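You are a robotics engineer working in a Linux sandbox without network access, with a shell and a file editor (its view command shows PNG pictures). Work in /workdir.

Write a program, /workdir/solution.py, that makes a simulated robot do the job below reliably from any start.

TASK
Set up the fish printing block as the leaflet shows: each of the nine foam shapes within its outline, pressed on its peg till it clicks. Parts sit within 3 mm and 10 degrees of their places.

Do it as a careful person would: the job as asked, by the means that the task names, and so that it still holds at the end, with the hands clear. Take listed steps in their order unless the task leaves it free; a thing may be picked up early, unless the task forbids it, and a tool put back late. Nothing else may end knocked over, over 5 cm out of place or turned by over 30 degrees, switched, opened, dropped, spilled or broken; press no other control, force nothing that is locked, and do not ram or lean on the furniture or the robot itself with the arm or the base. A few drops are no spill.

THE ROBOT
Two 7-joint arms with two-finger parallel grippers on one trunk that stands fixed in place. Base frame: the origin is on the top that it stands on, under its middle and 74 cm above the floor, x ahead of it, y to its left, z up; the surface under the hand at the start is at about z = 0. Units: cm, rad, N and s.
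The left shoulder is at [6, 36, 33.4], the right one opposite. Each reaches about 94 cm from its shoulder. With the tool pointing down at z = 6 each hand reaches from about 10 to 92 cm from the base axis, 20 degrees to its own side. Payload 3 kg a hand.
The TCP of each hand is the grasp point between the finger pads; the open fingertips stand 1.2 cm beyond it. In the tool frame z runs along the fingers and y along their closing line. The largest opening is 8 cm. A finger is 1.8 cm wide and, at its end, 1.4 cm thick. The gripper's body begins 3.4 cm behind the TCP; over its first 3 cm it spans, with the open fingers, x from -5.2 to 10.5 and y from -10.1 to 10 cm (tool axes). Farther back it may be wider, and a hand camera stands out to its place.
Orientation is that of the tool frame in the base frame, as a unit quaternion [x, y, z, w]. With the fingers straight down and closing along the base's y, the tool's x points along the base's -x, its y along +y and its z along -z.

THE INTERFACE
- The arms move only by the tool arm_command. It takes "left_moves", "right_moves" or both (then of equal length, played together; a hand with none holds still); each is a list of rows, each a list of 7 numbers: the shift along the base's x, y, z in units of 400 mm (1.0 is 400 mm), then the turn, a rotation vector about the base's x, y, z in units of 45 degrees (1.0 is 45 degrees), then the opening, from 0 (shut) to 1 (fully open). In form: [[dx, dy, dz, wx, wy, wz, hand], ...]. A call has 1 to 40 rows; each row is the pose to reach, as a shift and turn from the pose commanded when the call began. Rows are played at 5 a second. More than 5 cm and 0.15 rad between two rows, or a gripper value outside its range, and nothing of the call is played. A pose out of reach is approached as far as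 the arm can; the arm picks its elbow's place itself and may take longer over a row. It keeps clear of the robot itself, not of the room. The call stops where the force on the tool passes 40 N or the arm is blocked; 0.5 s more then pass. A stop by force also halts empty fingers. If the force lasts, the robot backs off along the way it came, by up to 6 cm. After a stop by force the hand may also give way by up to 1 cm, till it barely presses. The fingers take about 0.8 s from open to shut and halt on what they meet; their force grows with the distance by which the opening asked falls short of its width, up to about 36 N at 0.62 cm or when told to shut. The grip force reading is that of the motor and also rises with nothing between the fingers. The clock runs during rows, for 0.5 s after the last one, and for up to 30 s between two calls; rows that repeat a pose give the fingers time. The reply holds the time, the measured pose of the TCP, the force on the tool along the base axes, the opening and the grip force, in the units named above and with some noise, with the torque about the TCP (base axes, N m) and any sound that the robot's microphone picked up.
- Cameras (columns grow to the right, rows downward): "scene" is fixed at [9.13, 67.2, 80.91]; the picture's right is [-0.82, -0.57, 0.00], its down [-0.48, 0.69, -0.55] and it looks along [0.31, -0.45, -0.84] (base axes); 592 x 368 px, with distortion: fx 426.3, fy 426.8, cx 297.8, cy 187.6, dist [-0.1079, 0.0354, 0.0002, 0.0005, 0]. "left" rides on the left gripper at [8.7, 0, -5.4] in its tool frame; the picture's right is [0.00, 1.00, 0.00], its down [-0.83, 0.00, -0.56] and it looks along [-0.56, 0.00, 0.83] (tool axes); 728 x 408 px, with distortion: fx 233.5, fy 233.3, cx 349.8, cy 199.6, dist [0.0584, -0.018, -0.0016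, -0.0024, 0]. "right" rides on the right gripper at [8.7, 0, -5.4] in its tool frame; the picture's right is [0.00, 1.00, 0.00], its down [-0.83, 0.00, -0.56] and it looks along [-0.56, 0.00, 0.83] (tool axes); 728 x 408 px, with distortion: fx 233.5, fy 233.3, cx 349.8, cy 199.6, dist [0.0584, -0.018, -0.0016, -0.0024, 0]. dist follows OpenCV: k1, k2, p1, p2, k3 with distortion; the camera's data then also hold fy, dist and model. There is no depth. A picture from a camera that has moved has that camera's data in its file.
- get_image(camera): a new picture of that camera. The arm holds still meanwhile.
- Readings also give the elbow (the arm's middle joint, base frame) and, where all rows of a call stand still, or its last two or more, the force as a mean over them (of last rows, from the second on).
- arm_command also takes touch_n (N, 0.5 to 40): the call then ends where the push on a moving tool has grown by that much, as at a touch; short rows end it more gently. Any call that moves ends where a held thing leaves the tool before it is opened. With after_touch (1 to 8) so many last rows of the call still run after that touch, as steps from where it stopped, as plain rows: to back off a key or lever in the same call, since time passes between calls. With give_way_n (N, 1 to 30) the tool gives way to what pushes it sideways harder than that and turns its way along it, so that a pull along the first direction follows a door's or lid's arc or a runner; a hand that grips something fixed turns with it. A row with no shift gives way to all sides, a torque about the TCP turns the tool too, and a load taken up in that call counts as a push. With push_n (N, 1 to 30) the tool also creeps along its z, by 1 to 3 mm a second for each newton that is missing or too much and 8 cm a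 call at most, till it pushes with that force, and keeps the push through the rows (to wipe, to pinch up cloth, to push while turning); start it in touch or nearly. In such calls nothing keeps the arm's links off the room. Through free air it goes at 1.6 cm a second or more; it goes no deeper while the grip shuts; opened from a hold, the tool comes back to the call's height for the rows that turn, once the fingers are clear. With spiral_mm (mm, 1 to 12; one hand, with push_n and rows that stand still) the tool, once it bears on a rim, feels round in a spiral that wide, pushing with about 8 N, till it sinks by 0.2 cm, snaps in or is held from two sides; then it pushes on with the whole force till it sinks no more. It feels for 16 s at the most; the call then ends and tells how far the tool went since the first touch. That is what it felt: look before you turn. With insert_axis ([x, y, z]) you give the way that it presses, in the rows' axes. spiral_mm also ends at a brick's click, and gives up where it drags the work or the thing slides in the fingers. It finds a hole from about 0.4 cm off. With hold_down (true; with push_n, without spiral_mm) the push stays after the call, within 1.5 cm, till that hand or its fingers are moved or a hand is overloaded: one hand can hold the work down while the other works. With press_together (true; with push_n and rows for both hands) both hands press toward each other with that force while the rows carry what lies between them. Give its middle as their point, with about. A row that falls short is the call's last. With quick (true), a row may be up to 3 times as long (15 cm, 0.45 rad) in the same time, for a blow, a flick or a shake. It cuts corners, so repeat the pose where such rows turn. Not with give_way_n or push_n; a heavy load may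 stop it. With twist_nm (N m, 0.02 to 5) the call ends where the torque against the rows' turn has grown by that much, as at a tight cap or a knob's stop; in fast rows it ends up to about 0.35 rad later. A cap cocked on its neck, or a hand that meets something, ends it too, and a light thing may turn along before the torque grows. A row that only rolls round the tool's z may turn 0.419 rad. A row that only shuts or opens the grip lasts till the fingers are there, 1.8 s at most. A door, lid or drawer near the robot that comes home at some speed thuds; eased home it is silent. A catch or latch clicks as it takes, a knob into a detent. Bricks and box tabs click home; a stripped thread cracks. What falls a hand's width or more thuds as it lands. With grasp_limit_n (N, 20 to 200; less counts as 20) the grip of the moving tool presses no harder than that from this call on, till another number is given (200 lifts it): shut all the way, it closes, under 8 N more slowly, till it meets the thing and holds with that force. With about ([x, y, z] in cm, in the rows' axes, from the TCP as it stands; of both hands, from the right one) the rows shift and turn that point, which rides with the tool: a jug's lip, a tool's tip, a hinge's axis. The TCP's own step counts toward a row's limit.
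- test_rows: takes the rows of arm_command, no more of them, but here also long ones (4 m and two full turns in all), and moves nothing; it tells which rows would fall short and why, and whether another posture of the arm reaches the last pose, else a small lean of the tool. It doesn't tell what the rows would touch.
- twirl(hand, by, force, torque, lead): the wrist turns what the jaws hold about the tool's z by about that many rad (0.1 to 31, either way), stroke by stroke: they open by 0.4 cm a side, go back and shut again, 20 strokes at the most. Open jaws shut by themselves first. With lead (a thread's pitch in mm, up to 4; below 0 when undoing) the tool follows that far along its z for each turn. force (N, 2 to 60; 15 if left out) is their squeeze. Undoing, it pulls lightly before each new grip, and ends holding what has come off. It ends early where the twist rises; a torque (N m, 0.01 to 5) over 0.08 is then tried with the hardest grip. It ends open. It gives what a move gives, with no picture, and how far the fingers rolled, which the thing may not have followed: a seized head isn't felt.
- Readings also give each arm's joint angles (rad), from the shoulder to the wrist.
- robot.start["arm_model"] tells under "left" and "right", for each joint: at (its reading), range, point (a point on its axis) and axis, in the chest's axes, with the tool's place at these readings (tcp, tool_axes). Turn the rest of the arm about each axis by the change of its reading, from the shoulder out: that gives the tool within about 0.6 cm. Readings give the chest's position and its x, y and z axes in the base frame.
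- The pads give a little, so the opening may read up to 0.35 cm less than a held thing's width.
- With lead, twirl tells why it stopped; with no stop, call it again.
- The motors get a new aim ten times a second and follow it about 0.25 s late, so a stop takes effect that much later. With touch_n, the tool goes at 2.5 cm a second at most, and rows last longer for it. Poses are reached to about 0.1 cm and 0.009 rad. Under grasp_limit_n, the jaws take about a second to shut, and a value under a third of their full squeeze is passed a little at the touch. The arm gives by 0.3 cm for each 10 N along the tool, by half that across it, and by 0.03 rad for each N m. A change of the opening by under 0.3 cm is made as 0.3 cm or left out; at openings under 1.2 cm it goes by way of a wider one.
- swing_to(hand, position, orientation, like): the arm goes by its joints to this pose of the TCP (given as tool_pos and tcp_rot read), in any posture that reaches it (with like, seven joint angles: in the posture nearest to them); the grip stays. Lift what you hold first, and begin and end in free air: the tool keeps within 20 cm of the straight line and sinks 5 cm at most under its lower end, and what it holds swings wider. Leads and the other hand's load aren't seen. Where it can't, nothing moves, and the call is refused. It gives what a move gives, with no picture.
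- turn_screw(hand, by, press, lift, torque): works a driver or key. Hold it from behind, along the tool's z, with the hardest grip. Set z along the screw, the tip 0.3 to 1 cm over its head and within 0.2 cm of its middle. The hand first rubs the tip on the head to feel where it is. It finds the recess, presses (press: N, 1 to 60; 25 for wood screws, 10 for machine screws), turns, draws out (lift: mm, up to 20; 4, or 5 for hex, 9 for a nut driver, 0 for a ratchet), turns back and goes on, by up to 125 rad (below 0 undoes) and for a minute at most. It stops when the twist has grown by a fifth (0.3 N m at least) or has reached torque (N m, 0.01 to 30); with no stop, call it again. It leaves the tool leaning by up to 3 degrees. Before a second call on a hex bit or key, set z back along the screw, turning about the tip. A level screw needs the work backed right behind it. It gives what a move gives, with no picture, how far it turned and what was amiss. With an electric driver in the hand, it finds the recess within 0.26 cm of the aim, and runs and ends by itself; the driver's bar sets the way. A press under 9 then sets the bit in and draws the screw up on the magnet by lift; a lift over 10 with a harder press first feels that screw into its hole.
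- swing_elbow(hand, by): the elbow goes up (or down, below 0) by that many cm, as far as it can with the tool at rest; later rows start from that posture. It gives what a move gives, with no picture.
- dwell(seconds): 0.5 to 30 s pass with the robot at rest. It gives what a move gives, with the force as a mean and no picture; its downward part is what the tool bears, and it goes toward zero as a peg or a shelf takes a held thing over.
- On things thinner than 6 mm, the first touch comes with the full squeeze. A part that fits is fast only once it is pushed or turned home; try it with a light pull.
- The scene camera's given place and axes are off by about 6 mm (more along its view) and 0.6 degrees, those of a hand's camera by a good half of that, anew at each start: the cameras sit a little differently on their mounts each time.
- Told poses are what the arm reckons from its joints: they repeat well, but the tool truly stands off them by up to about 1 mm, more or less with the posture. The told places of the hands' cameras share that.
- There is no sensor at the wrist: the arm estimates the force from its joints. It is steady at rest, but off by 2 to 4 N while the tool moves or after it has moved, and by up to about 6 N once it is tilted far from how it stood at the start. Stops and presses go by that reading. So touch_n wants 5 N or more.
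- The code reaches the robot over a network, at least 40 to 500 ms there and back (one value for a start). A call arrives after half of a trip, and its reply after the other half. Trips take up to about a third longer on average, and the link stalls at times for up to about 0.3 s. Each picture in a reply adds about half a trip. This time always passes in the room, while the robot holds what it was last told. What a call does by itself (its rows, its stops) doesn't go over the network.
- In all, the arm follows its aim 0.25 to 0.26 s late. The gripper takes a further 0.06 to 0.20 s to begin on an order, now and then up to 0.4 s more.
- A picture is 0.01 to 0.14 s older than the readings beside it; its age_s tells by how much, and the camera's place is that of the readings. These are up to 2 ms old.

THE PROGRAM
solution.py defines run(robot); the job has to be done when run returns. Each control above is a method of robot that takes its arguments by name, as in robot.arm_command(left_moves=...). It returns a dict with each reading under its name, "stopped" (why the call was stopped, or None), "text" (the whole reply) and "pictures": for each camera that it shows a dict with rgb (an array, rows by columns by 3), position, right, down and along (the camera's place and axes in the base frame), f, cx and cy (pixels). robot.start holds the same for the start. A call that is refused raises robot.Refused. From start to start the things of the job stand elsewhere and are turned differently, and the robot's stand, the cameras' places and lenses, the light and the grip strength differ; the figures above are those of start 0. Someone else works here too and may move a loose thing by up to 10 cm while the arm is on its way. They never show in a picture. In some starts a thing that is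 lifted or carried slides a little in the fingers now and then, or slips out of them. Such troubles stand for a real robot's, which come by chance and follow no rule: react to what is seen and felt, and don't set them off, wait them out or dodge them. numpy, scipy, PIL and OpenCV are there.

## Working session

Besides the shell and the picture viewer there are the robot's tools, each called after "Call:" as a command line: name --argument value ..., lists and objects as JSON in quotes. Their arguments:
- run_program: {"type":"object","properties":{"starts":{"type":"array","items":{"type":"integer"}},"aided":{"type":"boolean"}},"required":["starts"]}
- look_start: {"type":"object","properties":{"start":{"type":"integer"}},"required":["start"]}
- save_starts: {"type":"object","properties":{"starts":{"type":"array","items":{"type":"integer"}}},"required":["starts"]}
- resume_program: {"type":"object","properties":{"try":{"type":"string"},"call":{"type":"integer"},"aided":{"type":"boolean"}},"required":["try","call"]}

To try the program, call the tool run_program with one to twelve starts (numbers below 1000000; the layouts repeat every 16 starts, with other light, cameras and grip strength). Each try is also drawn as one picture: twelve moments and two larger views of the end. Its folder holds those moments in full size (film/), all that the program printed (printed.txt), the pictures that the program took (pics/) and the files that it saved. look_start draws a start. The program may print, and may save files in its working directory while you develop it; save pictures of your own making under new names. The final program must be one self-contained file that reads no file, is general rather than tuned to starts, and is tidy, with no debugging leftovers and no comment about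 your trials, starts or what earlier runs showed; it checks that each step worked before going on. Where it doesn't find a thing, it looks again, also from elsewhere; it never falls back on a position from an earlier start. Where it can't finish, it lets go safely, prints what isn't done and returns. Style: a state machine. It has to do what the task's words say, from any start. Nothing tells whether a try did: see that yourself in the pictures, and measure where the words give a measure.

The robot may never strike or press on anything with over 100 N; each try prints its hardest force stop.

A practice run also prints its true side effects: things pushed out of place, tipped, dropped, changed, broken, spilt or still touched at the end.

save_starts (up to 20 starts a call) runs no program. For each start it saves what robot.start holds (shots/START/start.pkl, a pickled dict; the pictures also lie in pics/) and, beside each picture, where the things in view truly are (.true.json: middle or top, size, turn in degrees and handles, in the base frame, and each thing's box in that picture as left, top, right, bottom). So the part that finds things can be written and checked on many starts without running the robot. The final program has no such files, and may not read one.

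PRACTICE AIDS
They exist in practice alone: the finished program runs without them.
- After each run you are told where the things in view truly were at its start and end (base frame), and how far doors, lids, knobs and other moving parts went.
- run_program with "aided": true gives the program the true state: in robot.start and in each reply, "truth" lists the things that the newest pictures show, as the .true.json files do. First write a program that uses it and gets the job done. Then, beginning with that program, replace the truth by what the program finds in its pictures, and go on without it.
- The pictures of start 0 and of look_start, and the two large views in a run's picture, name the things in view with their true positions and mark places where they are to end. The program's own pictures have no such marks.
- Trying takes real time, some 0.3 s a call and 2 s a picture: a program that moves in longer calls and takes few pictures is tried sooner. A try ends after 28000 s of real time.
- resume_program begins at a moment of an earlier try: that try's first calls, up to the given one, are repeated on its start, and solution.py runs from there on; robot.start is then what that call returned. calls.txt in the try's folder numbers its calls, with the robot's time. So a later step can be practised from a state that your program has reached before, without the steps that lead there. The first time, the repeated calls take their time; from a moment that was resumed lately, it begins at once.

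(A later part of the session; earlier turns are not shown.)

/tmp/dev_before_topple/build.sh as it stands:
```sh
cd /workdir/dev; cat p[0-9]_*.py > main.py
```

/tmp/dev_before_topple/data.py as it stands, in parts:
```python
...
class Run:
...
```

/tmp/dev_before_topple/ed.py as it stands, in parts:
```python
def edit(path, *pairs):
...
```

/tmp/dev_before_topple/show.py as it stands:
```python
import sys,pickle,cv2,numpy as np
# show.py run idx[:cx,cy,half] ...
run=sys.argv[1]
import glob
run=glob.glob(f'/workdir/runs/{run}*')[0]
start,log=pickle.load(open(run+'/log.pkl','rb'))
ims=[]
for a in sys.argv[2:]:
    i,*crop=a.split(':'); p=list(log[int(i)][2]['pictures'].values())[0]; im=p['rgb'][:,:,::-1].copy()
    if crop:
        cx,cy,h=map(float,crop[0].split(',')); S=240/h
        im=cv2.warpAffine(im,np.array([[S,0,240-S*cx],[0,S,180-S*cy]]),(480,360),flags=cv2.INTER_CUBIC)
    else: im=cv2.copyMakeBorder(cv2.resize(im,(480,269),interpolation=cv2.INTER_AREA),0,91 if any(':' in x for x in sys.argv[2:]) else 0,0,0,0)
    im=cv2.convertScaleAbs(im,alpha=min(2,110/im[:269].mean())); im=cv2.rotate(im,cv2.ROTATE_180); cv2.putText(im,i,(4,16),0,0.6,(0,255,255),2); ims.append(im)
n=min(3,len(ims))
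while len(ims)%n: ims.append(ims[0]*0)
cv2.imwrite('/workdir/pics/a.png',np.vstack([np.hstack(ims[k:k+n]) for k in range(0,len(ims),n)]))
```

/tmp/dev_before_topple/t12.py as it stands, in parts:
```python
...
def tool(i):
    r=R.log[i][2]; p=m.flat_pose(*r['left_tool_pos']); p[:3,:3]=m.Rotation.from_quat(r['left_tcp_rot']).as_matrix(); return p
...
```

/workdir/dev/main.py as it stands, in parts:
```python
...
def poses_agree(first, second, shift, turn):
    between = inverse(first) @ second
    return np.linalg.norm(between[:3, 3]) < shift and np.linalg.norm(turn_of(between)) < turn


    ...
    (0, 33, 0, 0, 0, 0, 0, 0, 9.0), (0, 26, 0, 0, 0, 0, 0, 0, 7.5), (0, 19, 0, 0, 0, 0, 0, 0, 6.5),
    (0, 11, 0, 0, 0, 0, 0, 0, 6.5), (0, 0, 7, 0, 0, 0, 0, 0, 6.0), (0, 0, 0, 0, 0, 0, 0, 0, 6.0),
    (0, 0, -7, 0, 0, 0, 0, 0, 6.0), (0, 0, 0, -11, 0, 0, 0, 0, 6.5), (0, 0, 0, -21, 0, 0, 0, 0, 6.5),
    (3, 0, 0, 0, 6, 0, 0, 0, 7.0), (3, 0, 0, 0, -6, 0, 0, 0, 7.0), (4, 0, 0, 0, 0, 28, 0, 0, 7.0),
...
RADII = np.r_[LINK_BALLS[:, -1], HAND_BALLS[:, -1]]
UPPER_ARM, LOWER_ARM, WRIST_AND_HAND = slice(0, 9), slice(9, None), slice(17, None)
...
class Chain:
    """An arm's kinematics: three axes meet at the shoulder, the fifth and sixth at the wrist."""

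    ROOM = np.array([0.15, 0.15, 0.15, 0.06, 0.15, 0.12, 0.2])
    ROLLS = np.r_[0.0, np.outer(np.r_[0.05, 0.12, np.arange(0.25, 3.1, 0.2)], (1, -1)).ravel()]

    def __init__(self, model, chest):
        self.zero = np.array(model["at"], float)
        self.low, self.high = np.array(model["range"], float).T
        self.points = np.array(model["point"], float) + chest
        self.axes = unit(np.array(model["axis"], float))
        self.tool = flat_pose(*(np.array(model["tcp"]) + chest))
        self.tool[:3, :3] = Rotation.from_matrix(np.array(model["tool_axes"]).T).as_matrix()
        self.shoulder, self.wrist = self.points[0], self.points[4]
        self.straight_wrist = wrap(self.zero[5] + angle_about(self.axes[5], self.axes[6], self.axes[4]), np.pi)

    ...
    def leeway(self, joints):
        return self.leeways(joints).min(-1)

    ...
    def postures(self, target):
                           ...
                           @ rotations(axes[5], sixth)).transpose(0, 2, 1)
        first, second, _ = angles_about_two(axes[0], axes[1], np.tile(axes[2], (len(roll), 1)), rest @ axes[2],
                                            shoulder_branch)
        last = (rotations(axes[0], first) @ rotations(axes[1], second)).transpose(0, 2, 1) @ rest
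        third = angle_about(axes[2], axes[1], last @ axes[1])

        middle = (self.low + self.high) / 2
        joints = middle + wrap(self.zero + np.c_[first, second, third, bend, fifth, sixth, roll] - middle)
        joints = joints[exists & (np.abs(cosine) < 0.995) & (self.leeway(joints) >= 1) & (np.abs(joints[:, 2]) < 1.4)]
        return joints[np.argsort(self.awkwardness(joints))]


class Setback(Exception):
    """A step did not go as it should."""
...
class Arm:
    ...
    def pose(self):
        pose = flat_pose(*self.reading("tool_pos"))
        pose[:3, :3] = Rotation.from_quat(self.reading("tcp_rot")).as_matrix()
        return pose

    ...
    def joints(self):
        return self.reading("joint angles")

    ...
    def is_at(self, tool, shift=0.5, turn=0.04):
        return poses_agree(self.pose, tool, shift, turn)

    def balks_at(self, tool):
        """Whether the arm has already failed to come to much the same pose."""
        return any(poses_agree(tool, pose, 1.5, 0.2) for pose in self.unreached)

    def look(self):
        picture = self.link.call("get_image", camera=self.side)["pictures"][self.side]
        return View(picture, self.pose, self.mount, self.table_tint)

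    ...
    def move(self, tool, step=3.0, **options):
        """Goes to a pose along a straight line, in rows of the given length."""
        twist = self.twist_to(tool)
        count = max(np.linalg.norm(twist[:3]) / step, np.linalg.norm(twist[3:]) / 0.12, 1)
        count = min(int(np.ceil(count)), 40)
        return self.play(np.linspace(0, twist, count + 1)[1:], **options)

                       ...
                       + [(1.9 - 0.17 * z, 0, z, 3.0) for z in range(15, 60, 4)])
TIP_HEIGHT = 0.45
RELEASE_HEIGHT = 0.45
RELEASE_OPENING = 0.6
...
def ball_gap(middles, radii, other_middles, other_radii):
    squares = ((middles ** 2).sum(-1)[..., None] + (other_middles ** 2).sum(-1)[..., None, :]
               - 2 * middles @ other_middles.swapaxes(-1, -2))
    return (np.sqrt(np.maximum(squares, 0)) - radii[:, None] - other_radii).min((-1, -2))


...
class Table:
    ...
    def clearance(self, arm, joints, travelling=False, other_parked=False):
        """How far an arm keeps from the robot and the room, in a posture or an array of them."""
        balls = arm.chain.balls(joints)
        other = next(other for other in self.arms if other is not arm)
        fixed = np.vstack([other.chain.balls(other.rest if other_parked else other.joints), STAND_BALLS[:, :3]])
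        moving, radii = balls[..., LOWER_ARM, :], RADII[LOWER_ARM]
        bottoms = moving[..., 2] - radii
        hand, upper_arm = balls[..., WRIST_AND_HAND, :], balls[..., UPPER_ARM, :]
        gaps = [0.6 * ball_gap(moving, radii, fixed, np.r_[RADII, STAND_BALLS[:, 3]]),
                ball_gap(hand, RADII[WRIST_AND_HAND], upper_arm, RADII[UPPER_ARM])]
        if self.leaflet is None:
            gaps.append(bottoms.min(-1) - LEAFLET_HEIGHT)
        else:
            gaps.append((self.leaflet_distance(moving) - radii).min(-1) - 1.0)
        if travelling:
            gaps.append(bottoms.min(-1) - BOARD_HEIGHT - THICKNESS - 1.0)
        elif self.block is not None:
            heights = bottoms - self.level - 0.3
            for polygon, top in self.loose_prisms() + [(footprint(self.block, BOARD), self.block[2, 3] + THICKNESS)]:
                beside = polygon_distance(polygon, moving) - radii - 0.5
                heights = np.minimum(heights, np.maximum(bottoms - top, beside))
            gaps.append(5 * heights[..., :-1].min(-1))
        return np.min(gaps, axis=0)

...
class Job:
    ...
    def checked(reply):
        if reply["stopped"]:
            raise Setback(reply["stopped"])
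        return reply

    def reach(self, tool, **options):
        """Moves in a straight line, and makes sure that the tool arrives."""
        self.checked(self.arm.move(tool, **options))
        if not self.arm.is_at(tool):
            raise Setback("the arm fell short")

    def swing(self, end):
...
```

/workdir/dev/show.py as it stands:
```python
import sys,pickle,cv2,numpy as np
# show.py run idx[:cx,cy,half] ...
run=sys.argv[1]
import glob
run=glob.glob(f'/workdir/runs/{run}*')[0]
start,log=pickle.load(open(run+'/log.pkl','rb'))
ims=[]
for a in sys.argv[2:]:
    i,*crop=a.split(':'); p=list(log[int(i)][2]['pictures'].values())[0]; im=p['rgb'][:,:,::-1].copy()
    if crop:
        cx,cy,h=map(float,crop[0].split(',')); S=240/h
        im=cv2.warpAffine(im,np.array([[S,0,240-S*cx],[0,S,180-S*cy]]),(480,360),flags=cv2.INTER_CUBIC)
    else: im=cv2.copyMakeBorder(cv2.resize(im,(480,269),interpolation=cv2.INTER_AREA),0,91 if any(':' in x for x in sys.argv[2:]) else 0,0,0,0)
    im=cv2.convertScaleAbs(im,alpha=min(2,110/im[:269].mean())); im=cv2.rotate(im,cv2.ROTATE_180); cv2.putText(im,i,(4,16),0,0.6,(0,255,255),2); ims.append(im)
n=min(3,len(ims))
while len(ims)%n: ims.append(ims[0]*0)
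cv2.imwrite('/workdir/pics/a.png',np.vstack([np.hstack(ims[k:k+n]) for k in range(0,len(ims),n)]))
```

```bash
cd /workdir/dev; python u10.py | cut -c1-200 | awk '{print}' | head -90
```

```text
38
REF 022_start50 44 r [-3. -0. 27.] [ 1.56 -0.48  0.26  2.71  0.15  0.91  1.69] [(20, 49, -6.2), (19, 50, -5.2), (37, 46, -5.0)] 
REF 022_start50 41 r [-1.  4. 27.] [ 0.3  -1.31  1.21  2.5   1.13  1.57  1.68] [(17, 51, -6.1), (17, 52, -4.8), (25, 47, -3.5)] 
REF 022_start50 45 r [-8.  0. 38.] [ 1.4  -0.74  0.48  2.6   0.4   1.03  1.18] [(20, 52, -5.5), (19, 53, -5.0), (20, 51, -4.2)] 
REF 022_start50 35 r [ 3.  6. 27.] [ 1.64 -0.3  -0.    2.57 -0.    0.88 -3.07] [(16, 51, -5.3), (16, 52, -3.9), (16, 50, -3.2)] 
REF 022_start50 43 r [-8.  1. 38.] [ 0.73 -1.11  0.84  2.58  1.1   1.41  0.42] [(20, 51, -5.3), (20, 52, -4.5), (37, 49, -3.6)] 
REF 022_start50 52 r [-3.  3. 36.] [ 1.49 -0.69  0.16  2.77  0.92  0.83 -0.34] [(32, 51, -5.2), (30, 50, -3.5), (37, 48, -3.4)] 
REF 022_start50 89 l [ 0. -5. 38.] [ 0.46 -1.34  1.    2.51  0.95  1.34  1.51] [(19, 53, -4.6), (18, 54, -4.3), (19, 52, -3.4)] 
REF 022_start50 54 r [-3.  4. 40.] [ 1.43 -0.75  0.25  2.73  0.91  0.77 -0.46] [(32, 52, -4.3), (32, 51, -3.1), (30, 51, -2.8)] 
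REF 022_start50 75 l [-2. -6. 36.] [ 1.98 -0.61 -0.07  2.8   1.59  0.08 -1.01] [(31, 50, -4.3), (28, 49, -3.3), (31, 51, -3.2)] 
REF 022_start50 42 r [-3.  7. 47.] [ 0.64 -0.92  0.81  2.29  0.72  1.32  0.29] [(35, 53, -3.7), (35, 54, -3.5), (34, 52, -3.5)] 
REF 022_start50 48 r [-1. -4. 27.] [ 1.79 -0.63 -0.    2.84 -0.    0.94  1.01] [(27, 47, -3.5), (32, 48, -2.6), (20, 49, -2.5)] 
REF 022_start50 53 r [-2.  6. 38.] [ 1.75 -0.67  0.01  2.8   1.61  0.4  -1.1 ] [(32, 51, -3.5), (22, 51, -3.0), (24, 51, -2.7)] 
REF 022_start50 49 r [ 0. -3. 33.] [ 1.33 -0.7   0.33  2.67  0.34  1.18  0.52] [(30, 49, -3.3), (32, 50, -3.2), (32, 49, -2.0)] 
ok  022_start50 83 l [ 3. -2. 32.] [ 1.59 -0.69 -0.    2.87  0.64  0.6   0.99] [(34, 49, -3.3), (34, 50, -1.7), (34, 48, -0.2)] 0.03
REF 022_start50 85 l [-1. -2. 40.] [ 0.93 -1.    0.62  2.68  0.9   1.09  1.33] [(34, 51, -3.2), (34, 52, -2.3), (35, 52, -2.1)] 
ok  022_start50 92 l [ 5. -2. 26.] [ 1.44 -0.38  0.14  2.67  0.15  0.9  -1.82] [(16, 51, -3.1), (16, 50, -2.1), (16, 52, -1.6)] 0.04
ok  022_start50 40 r [ 2.  3. 50.] [ 0.82 -0.88  0.53  2.37  0.63  1.33 -0.52] [(24, 53, -3.0), (22, 53, -2.5), (32, 54, -2.1)] 0.02
REF 022_start50 55 r [-2.  7. 48.] [ 1.63 -0.78  0.19  2.72  1.59  0.28 -1.34] [(24, 52, -3.0), (22, 52, -2.9), (32, 52, -2.6)] 
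ok  022_start50 87 l [-2.  3. 35.] [ 0.88 -1.04  0.76  2.67  0.71  1.36  1.17] [(28, 49, -3.0), (37, 48, -2.4), (20, 51, -1.8)] 0.01
REF 021_start53 318 r [26. 31. 12.] [ 2.08  0.85 -0.76  1.96 -2.71  0.73  0.31] [(11, 50, -2.8), (11, 51, -2.3), (11, 49, -1.1)] 
REF 022_start50 61 r [-1.  3. 31.] [ 1.74 -0.62 -0.04  2.87  0.84  0.49 -1.27] [(27, 48, -2.7), (37, 47, -2.3), (27, 49, -1.3)] 
REF 022_start50 82 l [ 1. -6. 37.] [ 1.61 -0.65  0.06  2.76  0.71  0.52  1.1 ] [(34, 51, -2.7), (34, 50, -2.6), (35, 51, -0.4)] 
REF 022_start50 80 l [ 1.  1. 27.] [ 1.65 -0.53 -0.    2.78  0.23  0.88  0.8 ] [(37, 46, -2.5), (28, 47, -2.4), (28, 48, -1.5)] 
ok  022_start50 50 r [ 6. -6. 30.] [ 1.22 -0.72  0.31  2.74  0.23  1.27  0.42] [(24, 48, -2.2), (32, 49, -1.3), (22, 48, -1.3)] 0.0
ok  022_start50 57 r [ 4.  2. 29.] [ 1.69 -0.63  0.05  2.93  1.76  0.19 -1.27] [(24, 48, -2.2), (22, 48, -1.7), (22, 49, -1.2)] 0.06
REF 022_start50 76 l [-6. -5. 42.] [ 1.83 -0.69 -0.03  2.69  0.65  0.59  0.15] [(29, 51, -2.2), (20, 52, -2.0), (37, 50, -1.8)] 
ok  020_start52 339 l [28. -5. 31.] [-0.89 -0.99  1.37  2.02  1.09  2.06  0.22] [(10, 51, -2.1), (10, 50, -1.2), (10, 52, -1.1)] 0.07
ok  022_start50 94 l [ 7. -2. 29.] [ 1.51 -0.41  0.06  2.6  -0.08  1.03 -2.05] [(16, 51, -2.1), (16, 52, -1.9), (16, 50, -0.3)] 0.01
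ok  022_start50 90 l [ 1. -0. 35.] [ 1.27 -0.67  0.37  2.62  0.35  1.11 -0.95] [(25, 49, -1.8), (37, 48, -1.6), (25, 50, -0.9)] 0.01
ok  017_start7/ 164 l [ 11. -14.  12.] [ 2.16  0.33 -0.65  2.37  0.38  0.54  1.42] [(14, 49, -1.7), (14, 50, -0.7), (14, 48, -0.3)] 0.04
ok  019_start39 115 l [ 11. -14.  12.] [ 2.15  0.32 -0.65  2.37  0.38  0.54  1.42] [(14, 49, -1.7), (14, 50, -0.7), (14, 48, -0.3)] 0.02
ok  020_start54 403 l [10. -9. 12.] [ 0.46  0.25  0.97  2.55 -0.45  0.49 -2.9 ] [(16, 47, -1.6), (16, 48, -0.7), (16, 46, -0.5)] 0.01
ok  017_start6/ 371 l [10. -9. 12.] [ 0.47  0.26  0.95  2.54 -0.46  0.49 -2.89] [(16, 47, -1.5), (16, 48, -0.5), (16, 46, -0.5)] 0.03
ok  019_start38 286 l [10. -9. 12.] [ 0.47  0.26  0.96  2.54 -0.46  0.49 -2.9 ] [(16, 47, -1.5), (16, 48, -0.6), (16, 46, -0.4)] 0.02
REF 022_start50 60 r [ 2.  3. 29.] [ 1.94 -0.58 -0.07  2.89  1.68  0.02 -1.71] [(27, 48, -1.5), (22, 48, -1.2), (27, 47, -0.7)] 
REF 022_start50 72 l [ 2. -3. 29.] [ 1.95 -0.58 -0.08  2.89  1.68  0.02 -1.7 ] [(25, 48, -1.5), (21, 48, -1.2), (25, 47, -0.7)] 
ok  022_start50 77 l [ 6. -3. 31.] [ 1.85 -0.59 -0.03  2.87  1.78 -0.04 -1.07] [(23, 49, -1.0), (23, 48, -0.8), (31, 49, -0.7)] 0.07
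REF 015_start4/ 42 l [ 28. -28.  12.] [ 1.24  0.64 -0.    1.71  0.    0.78 -0.41] [(16, 6, -0.9), (14, 6, 5.6), (16, 5, 5.8)] 
REF 015_start4/ 198 r [30. 32. 12.] [ 1.23  0.79 -0.    1.45  0.    0.9  -3.17] [(16, 6, -0.8), (14, 6, 3.5), (16, 5, 4.5)] 
REF 015_start4/ 203 r [31. 33. 12.] [ 1.23  0.82 -0.    1.39  0.    0.93 -0.03] [(16, 6, -0.8), (14, 6, 3.1), (16, 5, 4.3)] 
REF 015_start4/ 34 l [ 28. -29.  12.] [ 1.08  0.69  0.2   1.65 -0.17  0.82 -1.87] [(16, 6, -0.6), (16, 5, 6.0), (14, 6, 6.2)] 
REF 015_start4/ 38 l [ 28. -29.  12.] [ 1.08  0.69  0.2   1.65 -0.17  0.82  1.27] [(16, 6, -0.6), (16, 5, 6.0), (34, 2, 6.0)] 
ok  017_start7/ 114 l [15.  1. 12.] [ 0.16 -0.17  1.25  2.83  0.42  0.39 -2.03] [(16, 47, -0.6), (16, 48, 0.2), (16, 46, 0.4)] 0.03
ok  022_start50 56 r [ 5. -1. 28.] [ 1.22 -0.72  0.24  2.95  1.03  0.83 -0.41] [(24, 48, -0.4), (22, 48, 0.4), (24, 49, 0.5)] 0.01
REF 015_start5/ 687 r [31. 31. 12.] [ 1.22  0.76  0.    1.51 -0.    0.88  0.35] [(16, 6, -0.2), (14, 6, 4.4), (16, 5, 5.4)] 
ok  015_start5/ 692 r [31. 31. 12.] [ 1.22  0.76  0.    1.51 -0.    0.88 -2.79] [(16, 6, -0.2), (14, 6, 4.4), (16, 5, 5.4)] 0.05
ok  015_start3/ 316 l [ 30. -40.  12.] [ 1.06  1.16  0.44  0.85 -0.43  1.2  -0.87] [(16, 6, -0.1), (14, 6, 1.9), (16, 5, 3.0)] 0.02
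ok  020_start51 598 r [20.  3. 13.] [ 0.66  0.5   0.86  2.25 -0.93  1.52 -0.22] [(16, 47, 0.0), (16, 46, 0.2), (16, 48, 1.5)] 0.02
ok  015_start5/ 701 r [31. 31. 12.] [ 1.21  0.76  0.    1.51 -0.    0.87 -2.75] [(16, 6, 0.2), (14, 6, 4.7), (16, 5, 5.8)] 0.03
ok  015_start5/ 793 r [30. 29. 12.] [ 1.21  0.72  0.    1.59 -0.    0.84 -2.67] [(16, 6, 0.2), (14, 6, 5.3), (16, 5, 6.2)] 0.06
ok  013_start2/ 66 r [26. 32. 12.] [1.05 0.75 0.22 1.56 0.2  0.83 1.5 ] [(16, 6, 0.3), (34, 3, 5.0), (34, 2, 5.9)] 0.02
ok  015_start5/ 772 r [31. 29. 12.] [ 1.21  0.72  0.    1.59 -0.    0.84  0.52] [(16, 6, 0.4), (14, 6, 5.5), (16, 5, 6.4)] 0.02
ok  020_start50 37 l [ 14. -13.  12.] [ 1.8   0.25 -0.36  2.41  0.18  0.5  -1.09] [(14, 49, 0.4), (16, 47, 0.6), (14, 48, 1.3)] 0.08
ok  022_start50 78 l [ 6. -6. 36.] [ 1.56 -0.64  0.04  2.83  1.03  0.36  0.03] [(34, 49, 0.4), (34, 48, 0.5), (16, 52, 2.4)] 0.02
ok  015_start2/ 34 l [ 14. -13.  12.] [ 1.41  0.24 -0.    2.41  0.    0.49 -0.99] [(16, 47, 0.5), (16, 46, 1.3), (16, 48, 1.4)] 0.01
ok  017_start15 230 l [ 27. -34.  12.] [ 0.61  1.16  1.03  1.34 -1.    1.2  -3.08] [(16, 6, 0.5), (24, 2, 4.1), (32, 3, 4.2)] 0.04
ok  019_start34 35 l [ 14. -13.  12.] [ 1.8   0.25 -0.36  2.4   0.18  0.51 -1.13] [(14, 49, 0.5), (16, 47, 0.8), (14, 50, 1.4)] 0.07
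REF 019_start36 33 l [ 27. -29.  12.] [ 0.89  0.73  0.43  1.64 -0.38  0.85 -1.79] [(16, 6, 0.5), (18, 6, 7.0), (16, 5, 7.1)] 
ok  019_start40 240 l [ 31. -30.  12.] [ 1.14  0.74  0.09  1.55 -0.08  0.86 -2.76] [(16, 6, 0.5), (14, 6, 5.7), (16, 5, 6.4)] 0.01
ok  020_start51 1178 l [20.  3. 13.] [ 0.19  0.71  1.3   2.42 -1.11  1.71 -0.06] [(16, 47, 0.5), (16, 46, 1.1), (16, 48, 1.4)] 0.05
ok  013_start2/ 34 l [ 14. -13.  12.] [ 1.41  0.24 -0.    2.41  0.    0.49 -0.99] [(16, 47, 0.6), (16, 46, 1.4), (16, 48, 1.4)] 0.01
ok  015_start2/ 66 r [26. 32. 12.] [ 0.62  1.    0.89  1.49 -0.85  1.07 -1.  ] [(16, 6, 0.6), (18, 6, 5.7), (36, 3, 6.0)] 0.02
ok  020_start50 563 r [44. 26. 13.] [ 1.64  0.92 -0.64  1.5  -0.28  0.85  0.32] [(10, 50, 0.6), (10, 49, 1.3), (10, 51, 1.5)] 0.05
ok  021_start50 35 l [ 14. -13.  12.] [ 1.79  0.25 -0.36  2.41  0.18  0.51 -1.14] [(14, 49, 0.6), (16, 47, 0.8), (14, 48, 1.4)] 0.07
ok  015_start5/ 731 r [31. 30. 12.] [ 1.2   0.75  0.    1.53 -0.    0.86 -2.69] [(16, 6, 0.7), (14, 6, 5.3), (16, 5, 6.5)] 0.02
ok  015_start5/ 803 r [31. 30. 12.] [ 1.2   0.73  0.    1.56 -0.    0.85 -2.65] [(16, 6, 0.7), (14, 6, 5.5), (16, 5, 6.6)] 0.05
ok  016_start5/ 156 r [30. 31. 12.] [ 1.05  0.77  0.22  1.52 -0.19  0.88  0.5 ] [(16, 6, 0.7), (14, 6, 6.2), (16, 5, 6.6)] 0.01
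ok  016_start5/ 280 r [16. 10. 12.] [ 1.36  0.17  0.    2.51 -0.    0.46 -0.11] [(16, 47, 0.7), (16, 46, 1.5), (16, 48, 1.6)] 0.01
REF 017_start6/ 297 l [ 26. -26.  12.] [ 1.09  0.59  0.19  1.83 -0.15  0.74 -2.63] [(16, 6, 0.7), (22, 2, 5.2), (32, 3, 5.3)] 
REF 019_start36 47 l [ 27. -29.  12.] [ 0.89  0.73  0.42  1.64 -0.37  0.85  1.35] [(16, 6, 0.7), (34, 2, 6.2), (34, 3, 6.5)] 
ok  019_start37 151 r [30. 31. 12.] [ 1.05  0.77  0.21  1.51 -0.19  0.88  0.48] [(16, 6, 0.7), (14, 6, 6.2), (16, 5, 6.6)] 0.0
REF 019_start38 234 l [ 25. -26.  12.] [ 1.09  0.58  0.19  1.84 -0.15  0.74 -2.66] [(16, 6, 0.7), (22, 2, 5.1), (32, 3, 5.2)] 
ok  020_start50 556 r [41. 27. 13.] [ 1.65  1.   -0.75  1.32  0.31  1.12  1.76] [(10, 49, 0.7), (10, 50, 1.0), (10, 48, 1.9)] 0.04
ok  020_start50 564 r [41. 27. 12.] [ 1.65  0.84 -0.57  1.68 -0.86  0.61 -1.14] [(10, 51, 0.7), (10, 50, 0.9), (10, 52, 2.0)] 0.04
ok  015_start5/ 751 r [32. 30. 12.] [ 1.2   0.74  0.    1.54 -0.    0.86 -2.65] [(16, 6, 0.8), (14, 6, 5.5), (16, 5, 6.6)] 0.07
ok  016_start4/ 282 l [ 24. -36.  12.] [ 0.91  1.11  0.63  1.03 -0.26  1.27 -1.95] [(16, 6, 0.8), (16, 5, 4.4), (14, 6, 4.7)] 0.01
REF 017_start6/ 103 r [14. 26. 12.] [ 0.53  0.83  0.87  1.89 -0.    0.73  1.44] [(34, 3, 0.8), (16, 6, 1.9), (35, 6, 3.0)] 
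REF 017_start6/ 284 l [ 25. -26.  12.] [ 1.09  0.58  0.19  1.84 -0.15  0.74  0.48] [(16, 6, 0.8), (23, 2, 5.1), (31, 3, 5.2)] 
ok  017_start6/ 348 l [ 27. -34.  12.] [ 0.6   1.17  1.05  1.32 -1.02  1.21 -0.9 ] [(16, 6, 0.8), (16, 5, 6.7), (36, 3, 7.6)] 0.03
ok  017_start8/ 239 l [ 31. -30.  12.] [ 1.14  0.74  0.09  1.55 -0.08  0.86  1.43] [(16, 6, 0.8), (14, 6, 5.9), (16, 5, 6.6)] 0.01
ok  019_start34 61 r [26. 32. 12.] [ 0.62  0.99  0.89  1.5  -0.84  1.06 -1.  ] [(16, 6, 0.8), (18, 6, 5.8), (19, 6, 6.0)] 0.02
ok  019_start35 236 l [ 30. -39.  12.] [ 0.84  1.32  0.99  0.85 -0.99  1.33 -2.82] [(16, 6, 0.8), (16, 5, 4.6), (14, 6, 4.8)] 0.06
ok  019_start36 182 r [18. 21. 12.] [ 1.37  0.43  0.    2.09 -0.    0.62 -0.73] [(18, 6, 0.8), (19, 6, 1.2), (16, 6, 3.1)] 0.01
ok  019_start38 263 l [ 27. -34.  12.] [ 0.6   1.18  1.06  1.32 -1.03  1.22 -2.29] [(16, 6, 0.8), (22, 2, 6.2), (32, 3, 6.4)] 0.04
ok  017_start10 248 l [ 23. -28.  12.] [ 0.73  0.84  0.67  1.56 -0.3   1.11  0.96] [(16, 6, 0.9), (23, 2, 5.8), (35, 6, 6.5)] 0.02
ok  017_start15 227 l [ 27. -36.  12.] [ 0.86  0.86  0.48  1.51 -0.05  0.69 -1.13] [(16, 6, 0.9), (16, 5, 6.5), (14, 6, 6.9)] 0.01
REF 017_start6/ 59 r [14. 26. 12.] [ 0.66  0.72  0.77  1.92 -0.19  0.7  -1.48] [(16, 6, 0.9), (36, 6, 1.3), (19, 6, 1.6)] 
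REF 017_start6/ 73 r [14. 25. 12.] [ 0.66  0.61  0.72  2.12 -1.12  0.38  0.89] [(19, 6, 0.9), (18, 6, 1.8), (36, 6, 1.9)] 
ok  019_start39 88 r [27. 28. 12.] [ 0.89  0.71  0.42  1.68 -0.37  0.83  0.75] [(16, 6, 0.9), (24, 2, 6.6), (32, 3, 6.8)] 0.01
```

```bash
cd /workdir; grep -n "Setback\|INJECT\|The " runs/026_start49/notes.txt | cut -c1-170; echo; grep -n "Setback\|INJECT\|The " runs/026_start53/notes.txt | cut -c1-170; cat dev/v2.py
```

```text
21:INJECT shove [-6.3 -0.4]
25:  66.8 s  Setback in pull_block: the block has not come along
34:  80.7 s  The block is pulled by [3. 0.] at [20.9  2.3]
71: 170.1 s  Setback in grasp: the arm fell short
86: 190.5 s  Setback in grasp: the arm fell short
101: 209.9 s  Setback in grasp: the arm fell short
117:INJECT side tail [31. 31. 12.]
118: 257.1 s  Setback in carry: injected drop
217:INJECT side red stripe [38. 13. 15.]
218: 479.5 s  Setback in carry: injected drop
345:INJECT side small fin [ 47. -16.  14.]
346: 794.0 s  Setback in carry: injected drop
469:INJECT side bubble [ 33. -28.  13.]
470:1060.5 s  Setback in carry: injected drop

21:INJECT shove [-6.9  0.7]
31:  92.7 s  The block is pulled by [3. 0.] at [18.7 10.1]
83: 230.5 s  Setback in carry: no free way
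97: 257.9 s  Setback in grasp: the arm fell short
165: 405.3 s  Setback in carry: stopped in row 3 (right hand): the held thing left the tool; the commanded pose is now the measured one
181:INJECT side red stripe [ 20. -35.  13.]
182: 450.1 s  Setback in carry: injected drop
211: 520.9 s  Setback in carry: stopped (right hand): the held thing left the tool; the commanded pose is now the measured one
223: 543.5 s  The red stripe is no longer where it was.
291:INJECT side small fin [31. -1. 13.]
292: 694.8 s  Setback in carry: injected drop
405: 970.9 s  Setback in carry: stopped in row 3 (left hand): the held thing left the tool; the commanded pose is now the measured one
422:1040.9 s  Setback in carry: stopped (left hand): the held thing left the tool; the commanded pose is now the measured one
465:INJECT side bubble [46. 31. 16.]
466:1192.8 s  Setback in carry: injected drop
481:1221.8 s  Setback in grasp: the arm fell short
496:1252.1 s  Setback in grasp: the arm fell short
from data import *
import sys
R=Run(sys.argv[1])
for i in range(int(sys.argv[2]),int(sys.argv[3])+1):
    n,k,r=R.log[i]
    if isinstance(r,str): print(i,'REFUSED',k); continue
    if n=='get_image':
        S=R.snaps[i]; sh=R.shape(i) if S['place'] is not None else None; t=R.truth(i,sh) if sh else None; b=R.truth(i)
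        print(i,'pic',S['state'],t and (t['centre'],t['yaw'],t['tilt']),'block',b and (b['centre'],b['yaw']),'est',S['block'][:3,3],np.degrees(m.yaw_of(S['block'])).round(1)); continue
    h=k.get('hand') or ('left' if 'left_moves' in k else 'right')
    print(i,n[:5],h[0],len(k.get(h+'_moves',[])),r['t'],r[h+'_tool_pos'],'F',r[h+'_ft_force'],'op',r[h+'_opening'],'q',np.array(r[h+'_joint angles']), (r['stopped'] or '')[:90], r.get('heard',''))
```

```bash
cd /workdir/dev; cat > v6.py <<'E'
from data import *
import sys
# v6.py run t0 t1
R=Run(sys.argv[1]); t0,t1=map(float,sys.argv[2:4]); t=0
for i,(n,k,r) in enumerate(R.log):
    if not isinstance(r,str): t=r.get('t',t)
    if not t0<=t<=t1: continue
    if isinstance(r,str): print(i,'REFUSED',np.round(k.get('position',0),1),np.round(k.get('like',0),2)); continue
    if n=='get_image': print(i,'pic',R.snaps[i]['state']); continue
    h=k.get('hand') or ('left' if 'left_moves' in k else 'right')
    rows=k.get(h+'_moves',[])
    print(i,n[:5],h[0],len(rows),r['t'],'ask',(np.array(rows[-1][:3])*40).round(1) if rows else np.round(k['like'],2),r[h+'_tool_pos'],'F',r[h+'_ft_force'],'op',r[h+'_opening'],'q',np.array(r[h+'_joint angles']), (r['stopped'] or '')[:90], r.get('heard','') or '', [l for l in r['text'].split('\n') if 'short' in l or 'reach' in l][:1])
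E
python v6.py 026_start49 58 68; python v6.py 026_start49 162 172; python v6.py 026_start53 250 259;  python v6.py 026_start53 1214 1223
```

```text
32 swing r 0 59.0 ask [ 1.04  0.1  -0.    2.64  0.    0.4  -2.18] [27.84, 0.81, 11.15] F [0.3, -1.1, -1.0] op 8.0 q [ 0.94  0.1   0.09  2.64 -0.02  0.4  -2.16]   []
33 pic pull_block
34 arm_c r 5 61.4 ask [-0.  -0.  -4.5] [27.84, 0.72, 6.62] F [1.3, 0.0, 0.5] op 1.97 q [ 1.    0.24  0.03  2.62 -0.02  0.28 -2.17]   []
35 arm_c r 5 63.4 ask [-0.   0.1 -2.5] [27.8, 0.78, 4.11] F [1.2, -0.9, -0.2] op 1.97 q [ 1.01  0.33  0.01  2.61 -0.05  0.2  -2.15]   []
36 arm_c r 2 65.1 ask [0. 0. 0.] [27.8, 0.79, 4.1] F [1.1, -0.9, 0.3] op 0.0 q [ 1.01  0.33  0.01  2.61 -0.05  0.2  -2.15]   []
37 arm_c r 2 66.8 ask [0. 0. 0.] [27.8, 0.79, 4.11] F [1.1, -0.9, 0.3] op 2.0 q [ 1.01  0.33  0.01  2.61 -0.05  0.2  -2.15]   []
89 swing l 0 162.5 ask [-0.43 -0.61 -0.    2.22 -0.    1.53 -0.43] [38.95, 51.02, 49.97] F [0.6, 1.0, -1.2] op 8.0 q [-0.43 -0.61  0.    2.22  0.    1.53 -0.43]   []
90 swing r 0 165.3 ask [ 0.16  0.02  0.31  2.09 -0.06  0.99 -0.7 ] [55.92, -11.36, 31.8] F [2.2, -2.1, -0.6] op 8.0 q [ 0.14  0.02  0.34  2.09 -0.06  0.99 -0.7 ]   []
91 swing r 0 168.1 ask [ 0.76  0.65  0.61  1.96 -0.12  0.45 -0.97] [17.74, 28.45, 11.88] F [0.0, 0.4, -1.1] op 8.0 q [ 0.75  0.66  0.62  1.96 -0.13  0.45 -0.96]   []
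92 pic approach
93 arm_c r 5 170.1 ask [-0.  -0.1 -7. ] [17.78, 28.39, 9.08] F [0.2, -1.7, -0.6] op 8.0 q [ 0.78  0.71  0.59  1.95 -0.16  0.41 -0.96]   ["right hand out of reach, approached as far as the arm can: row 3 (row 3: the arm would meet the robot's body; short by 1.4 cm and 0.0 rad)"]
94 arm_c r 3 171.6 ask [0.  0.  5.4] [17.72, 28.37, 14.47] F [0.9, -1.0, -1.0] op 8.0 q [ 0.72  0.61  0.66  1.97 -0.12  0.5  -0.96]   []
128 swing r 0 251.6 ask [-1.03  0.15  1.8   2.8  -0.38  0.4  -2.8 ] [30.17, -7.79, 11.79] F [1.1, -0.6, -0.5] op 5.13 q [-1.06  0.13  1.85  2.81 -0.35  0.39 -2.83]   []
129 arm_c r 2 253.2 ask [0. 0. 0.] [30.19, -7.79, 11.79] F [1.1, -0.5, -0.6] op 8.0 q [-1.06  0.13  1.84  2.81 -0.34  0.39 -2.82]   []
130 pic approach
131 arm_c r 5 255.9 ask [ 0.   0.1 -7. ] [30.2, -7.71, 4.76] F [1.1, 1.2, -2.2] op 7.71 q [-1.51 -0.3   2.55  2.73  0.78  0.24 -3.63]   []
132 arm_c r 4 257.9 ask [ 0. -0. -3.] [30.26, -7.68, 2.36] F [1.0, 1.5, -0.1] op 7.71 q [-1.83 -0.35  2.87  2.71  0.77  0.13 -3.65]   ['right hand out of reach, approached as far as the arm can: row 4 (row 4: joint 3, 7 at its end (1 is at the shoulder); short by 0.5 cm and 0.0 rad)']
587 swing r 0 1215.2 ask [-0.43 -0.61  0.    2.22  0.    1.53 -0.43] [39.04, -51.06, 50.01] F [-1.0, 1.5, -1.2] op 8.0 q [-0.44 -0.6   0.01  2.21  0.    1.53 -0.43]   []
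588 swing l 0 1217.5 ask [ 0.24 -0.16  0.06  2.98  0.03  1.23  0.  ] [17.73, 32.03, 12.47] F [-0.9, -1.0, -2.7] op 8.0 q [ 0.23 -0.16  0.07  2.98  0.04  1.23  0.01]   []
589 pic approach
590 arm_c l 5 1220.1 ask [ 0.  -0.2 -7.1] [17.82, 31.79, 5.32] F [-1.7, -1.5, -4.1] op 4.99 q [0.23 0.17 0.07 2.93 0.03 0.94 0.01]   []
591 arm_c l 4 1221.8 ask [-0.1  0.1 -3. ] [17.79, 31.88, 3.43] F [0.9, -0.7, -1.3] op 4.99 q [0.23 0.26 0.06 2.91 0.01 0.87 0.02]   ["left hand out of reach, approached as far as the arm can: row 3 (row 3: the arm would meet the robot's body; short by 0.4 cm and 0.0 rad)"]
```

```bash
cd /workdir/dev; python v2.py 026_start49 26 48; sed -n 18,36p ../runs/026_start49/notes.txt; python show.py 026_start49 33 40 42
```

```text
26 pic calibrate ([40.9, -19.7, 0.9], 115.0, 0) block ([23.3, 0.0, 1.7], 94.0) est [23.3  -0.02  2.6 ] 94.2
27 swing r 0 47.3 [23.67, 0.53, 11.3] F [0.8, -0.1, -0.6] op 8.0 q [ 0.85  0.1   0.26  2.59 -0.02  0.64  0.08]  
28 pic calibrate ([40.9, -19.7, 0.9], 115.0, 0) block ([23.3, 0.0, 1.7], 94.0) est [23.3  -0.02  2.6 ] 94.2
29 swing r 0 50.6 [23.0, 0.01, 10.49] F [2.7, -0.7, -0.5] op 8.0 q [ 1.05  0.06  0.07  2.73 -0.01  0.35  1.14]  
30 pic calibrate ([40.9, -19.7, 0.9], 115.0, 0) block ([23.3, 0.0, 1.7], 94.0) est [23.3  -0.02  2.6 ] 94.2
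31 swing r 0 55.7 [25.39, 0.57, 10.79] F [1.5, -1.0, -0.7] op 8.0 q [ 1.02  0.08  0.06  2.68 -0.01  0.37 -0.51]  
32 swing r 0 59.0 [27.84, 0.81, 11.15] F [0.3, -1.1, -1.0] op 8.0 q [ 0.94  0.1   0.09  2.64 -0.02  0.4  -2.16]  
33 pic pull_block ([40.9, -19.7, 0.9], 115.0, 0) block ([23.3, 0.0, 1.7], 94.0) est [23.28  0.05  2.74] 94.2
34 arm_c r 5 61.4 [27.84, 0.72, 6.62] F [1.3, 0.0, 0.5] op 1.97 q [ 1.    0.24  0.03  2.62 -0.02  0.28 -2.17]  
35 arm_c r 5 63.4 [27.8, 0.78, 4.11] F [1.2, -0.9, -0.2] op 1.97 q [ 1.01  0.33  0.01  2.61 -0.05  0.2  -2.15]  
36 arm_c r 2 65.1 [27.8, 0.79, 4.1] F [1.1, -0.9, 0.3] op 0.0 q [ 1.01  0.33  0.01  2.61 -0.05  0.2  -2.15]  
37 arm_c r 2 66.8 [27.8, 0.79, 4.11] F [1.1, -0.9, 0.3] op 2.0 q [ 1.01  0.33  0.01  2.61 -0.05  0.2  -2.15]  
38 arm_c r 6 68.8 [27.79, 0.78, 14.53] F [0.8, 1.1, -2.2] op 2.0 q [ 0.98  0.    0.06  2.64 -0.01  0.49 -2.17]  
39 arm_c r 2 70.9 [27.81, 0.8, 14.56] F [0.8, 1.1, -2.2] op 8.0 q [ 0.98  0.    0.06  2.64 -0.01  0.49 -2.17]  
40 pic recover ([40.9, -19.7, 0.9], 115.0, 0) block ([16.3, 1.4, 1.7], 94.0) est [23.28  0.03  2.74] 94.4
41 swing r 0 74.5 [29.18, 0.66, 22.07] F [0.5, -1.1, -2.2] op 8.0 q [ 1.13 -0.09 -0.18  2.46  0.18  0.95 -0.72]  
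42 swing r 0 77.5 [27.35, 0.07, 31.41] F [1.3, -1.0, -0.6] op 8.0 q [ 1.63 -0.19 -0.76  2.27  0.33  1.4   0.78]  
43 pic locate ([40.9, -19.7, 0.9], 115.0, 0) block ([16.3, 1.4, 1.7], 94.0) est [23.28  0.03  2.74] 94.4
44 swing r 0 80.7 [20.47, 1.63, 14.25] F [1.2, 0.6, -1.1] op 8.0 q [ 1.21  0.1  -0.18  2.49  0.63  0.99  0.56]  
45 pic locate ([40.9, -19.7, 0.9], 115.0, 0) block ([16.3, 1.4, 1.7], 94.0) est [23.28  0.03  2.74] 94.4
46 swing r 0 85.2 [22.05, 0.35, 11.46] F [0.8, 0.2, -1.5] op 8.0 q [ 1.03  0.09  0.07  2.59  0.28  0.69 -0.7 ]  
47 swing r 0 87.9 [20.91, 2.22, 11.11] F [-0.1, -0.3, -1.0] op 8.0 q [ 0.84  0.07  0.35  2.69 -0.06  0.38 -1.98]  
48 pic pull_block ([40.9, -19.7, 0.9], 115.0, 0) block ([16.3, 1.4, 1.7], 94.0) est [16.36  1.5   2.74] 94.6
  50.6 s  mount [-0.04  0.38  0.14] level 0.14 misfit 0.32 views 4
  50.6 s  calibrate
  50.6 s  choose
INJECT shove [-6.3 -0.4]
  50.6 s  pull_block
   pic 33
  59.0 s  block moved [-0.02  0.    0.01]
  66.8 s  Setback in pull_block: the block has not come along
  66.8 s  recover
   pic 40
  70.9 s  locate
   pic 43
   pic 45
  80.7 s  block found [ 1.99  6.78 -0.03]
  80.7 s  calibrate
  80.7 s  choose
  80.7 s  The block is pulled by [3. 0.] at [20.9  2.3]
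  80.7 s  pull_block
   pic 48Traceback (most recent call last):
  File "/workdir/dev/show.py", line 9, in <module>
    i,*crop=a.split(':'); p=list(log[int(i)][2]['pictures'].values())[0]; im=p['rgb'][:,:,::-1].copy()
                            ~~~~~~~~~~~~~~~~~~~~~~~~~~~~~~~~~~~~~~~~~^^^
IndexError: list index out of range
```

View /workdir/pics/a.png

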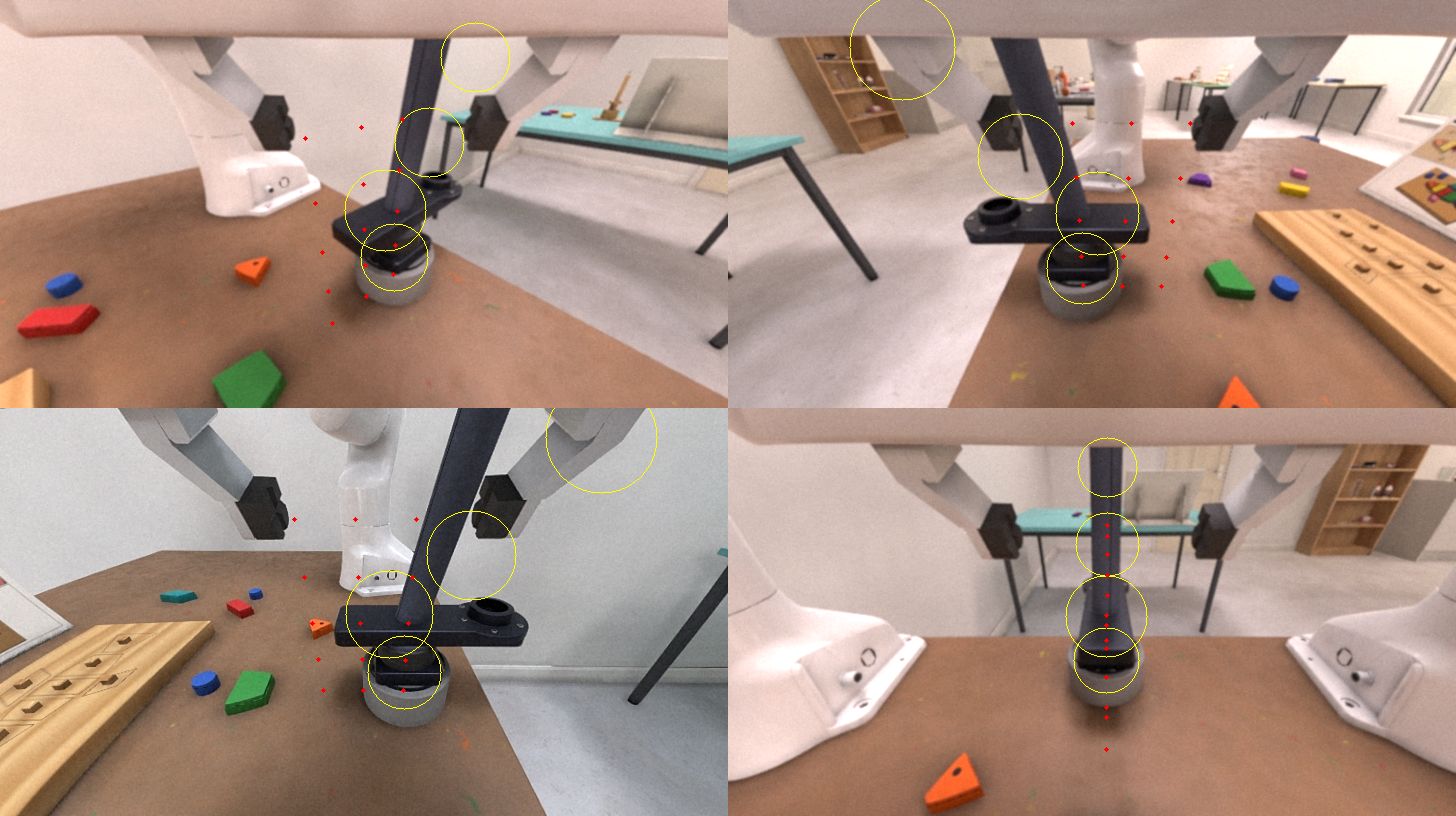

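```bash
cd /workdir/dev; cat t8.py; cat > e.py <<'E'
from ed import edit
edit('p3_arm.py',
('''        self.low, self.high = np.array(model["range"], float).T
''','''        self.low, self.high = np.clip(np.array(model["range"], float).T, -self.LIMITS, self.LIMITS)
'''),
('''    ROOM = np.array([0.15, 0.15, 0.15, 0.06, 0.15, 0.12, 0.2])
''','''    # The third joint is kept to half of its range, so that the elbow stays up. Each joint keeps some room to its limits.
    LIMITS = np.array([np.inf, np.inf, 1.6, np.inf, np.inf, np.inf, np.inf])
    ROOM = np.array([0.15, 0.15, 0.1, 0.06, 0.15, 0.12, 0.2])
'''),
(''' & (self.leeway(joints) >= 1) & (np.abs(joints[:, 2]) < 1.4)]''',''' & (self.leeway(joints) >= 1)]'''),
(('''        """Whether the arm has already failed to come''','''    def look(self)'''),
'''        """Whether the arm has already failed to come to much the same pose, or several times to the same spot."""
        near = [pose for pose in self.unreached if (np.abs(pose[:3, 3] - tool[:3, 3]) < (1.5, 1.5, 8.0)).all()]
        return len(near) > 2 or any(poses_agree(pose, tool, np.inf, 0.2) for pose in near)

'''),
('(0, 0, 7, 0, 0, 0, 0, 0, 6.0)','(0, 0, 7, 0, 0, 0, 0, 0, 6.6)'),
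('(0, 0, -7, 0, 0, 0, 0, 0, 6.0)','(0, 0, -7, 0, 0, 0, 0, 0, 6.6)'),
)
edit('p4_plan.py',
('''TIP_HEIGHT = 0.45
''','''# The arms keep to this box over the table, since a wall may stand just beyond it.
FREE_SPACE = np.array([(-26.0, -69.0, -np.inf), (86.0, 69.0, 92.0)])
TIP_HEIGHT = 0.45
'''),
('''                ball_gap(hand, RADII[WRIST_AND_HAND], upper_arm, RADII[UPPER_ARM])]
''','''                ball_gap(hand, RADII[WRIST_AND_HAND], upper_arm, RADII[UPPER_ARM]),
                (np.minimum(moving - FREE_SPACE[0], FREE_SPACE[1] - moving).min(-1) - radii).min(-1)]
'''))
edit('p5_job.py',
('''        self.checked(self.arm.move(tool, **options))
        if not self.arm.is_at(tool):
            raise Setback("the arm fell short")
''','''        reply = self.checked(self.arm.move(tool, **options))
        if not self.arm.is_at(tool):
            if "out of reach" in reply["text"]:
                self.arm.unreached.append(tool)
            raise Setback("the arm fell short")
'''))
E
cat ed.py; cp main.py old/main_026.py; python e.py && sh build.sh && grep -n "def look(self)" -B6 p3_arm.py
```

```text
from t4 import *
class R: pass
def world(s):
    st,pics,tr=load(s); r=R(); r.start=st; link=Link(r); arms=[Arm(link,h) for h in ('left','right')]; T=Table(arms)
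    for a in arms: put(link,a,a.rest)
    L=[t for t in tr if 'leaflet' in t['name']][0]; T.leaflet=flat_pose(*L['centre'][:2],0,np.radians(L['yaw']+90))@flat_pose(-19.3/2)
    B=[t for t in tr if t['name']=='printing block'][0]; T.block=flat_pose(*B['centre'][:2],2.6,np.radians(B['yaw']))
    T.loose=[Part(NAMES[t['name']],shape_pose(t)) for t in tr if t['name'] in NAMES]
    return link,T
def put(link,a,q):
    P=a.chain.forward(q)[0]
    link.readings[a.side+'_joint angles']=q; link.readings[a.side+'_tool_pos']=P[:3,3]; link.readings[a.side+'_tcp_rot']=Rotation.from_matrix(P[:3,:3]).as_quat()
def lean(t): return np.arctan2(-t[2,0],-t[2,2])
if __name__=='__main__':
  for s in map(int,sys.argv[1:]) if sys.argv[1:] else range(16,32):
    link,T=world(s); t0=time.time(); print('---',s,T.block[:2,3].round(),len(T.loose))
    J=Job.__new__(Job); J.table=T; J.link=link; J.arms=T.arms
    for pl in PLACES:
      for k in range(3):
        parts=[p for p in T.loose if p.shape is pl.shape]
        t1=time.time(); p=T.plan_for(parts,pl); t1=time.time()-t1
        if p is None: print('   NO PLAN',pl.shape.name,parts[0].pose[:2,3].round()); part=parts[0]; break
        a=p.arm; J.arm=a; part=p.part
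        r1=T.route(a,p.pick.above); put(link,a,p.pick.joints)
        up=raised(p.pick.tool,CARRY_HEIGHT); q=a.chain.follow(p.pick.joints,up); put(link,a,q)
        T.loose.remove(part); rows=J.level_way(p.put.above,up[2,3]); r2=T.route(a,p.put.above); put(link,a,p.put.above); r3=T.route(a,a.rest); put(link,a,a.rest)
        c=p.pick.cost+p.put.cost+p.grip.cost
        if c>2 or p.aside or None in (r1,r2,r3) or rows is None or t1>2: print('  ',pl.shape.name,part.shape.name,part.pose[:2,3].round(),a.side,'aside' if p.aside else '','c %.1f %.1f %.1f'%(p.pick.cost,p.put.cost,p.grip.cost),'%.1fs'%t1,'lean %.1f %.1f'%(lean(p.pick.tool),lean(p.put.tool)),[r and len(r) for r in (r1,r2,r3)],'glide',None if rows is None else len(rows),p.put.tool[:2,3].round())
        if not p.aside: break
        part.pose=part.shape.settled(p.put.tool@inverse(p.grip.tool),0); T.loose.append(part)
      if part in T.loose: T.loose.remove(part)
      T.covered.append(pl)
    print('   %.1fs'%(time.time()-t0))
def edit(path, *pairs):
    s=open(path).read()
    for a,b in pairs:
        if isinstance(a,tuple):
            i=s.index(a[0]); j=s.index(a[1],i) if a[1] else len(s); s=s[:i]+b+s[j:]
        else:
            assert s.count(a)==1,(a,s.count(a)); s=s.replace(a,b)
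    open(path,'w').write(s)
229-
230-    def balks_at(self, tool):
231-        """Whether the arm has already failed to come to much the same pose, or several times to the same spot."""
232-        near = [pose for pose in self.unreached if (np.abs(pose[:3, 3] - tool[:3, 3]) < (1.5, 1.5, 8.0)).all()]
233-        return len(near) > 2 or any(poses_agree(pose, tool, np.inf, 0.2) for pose in near)
234-
235:    def look(self):
```

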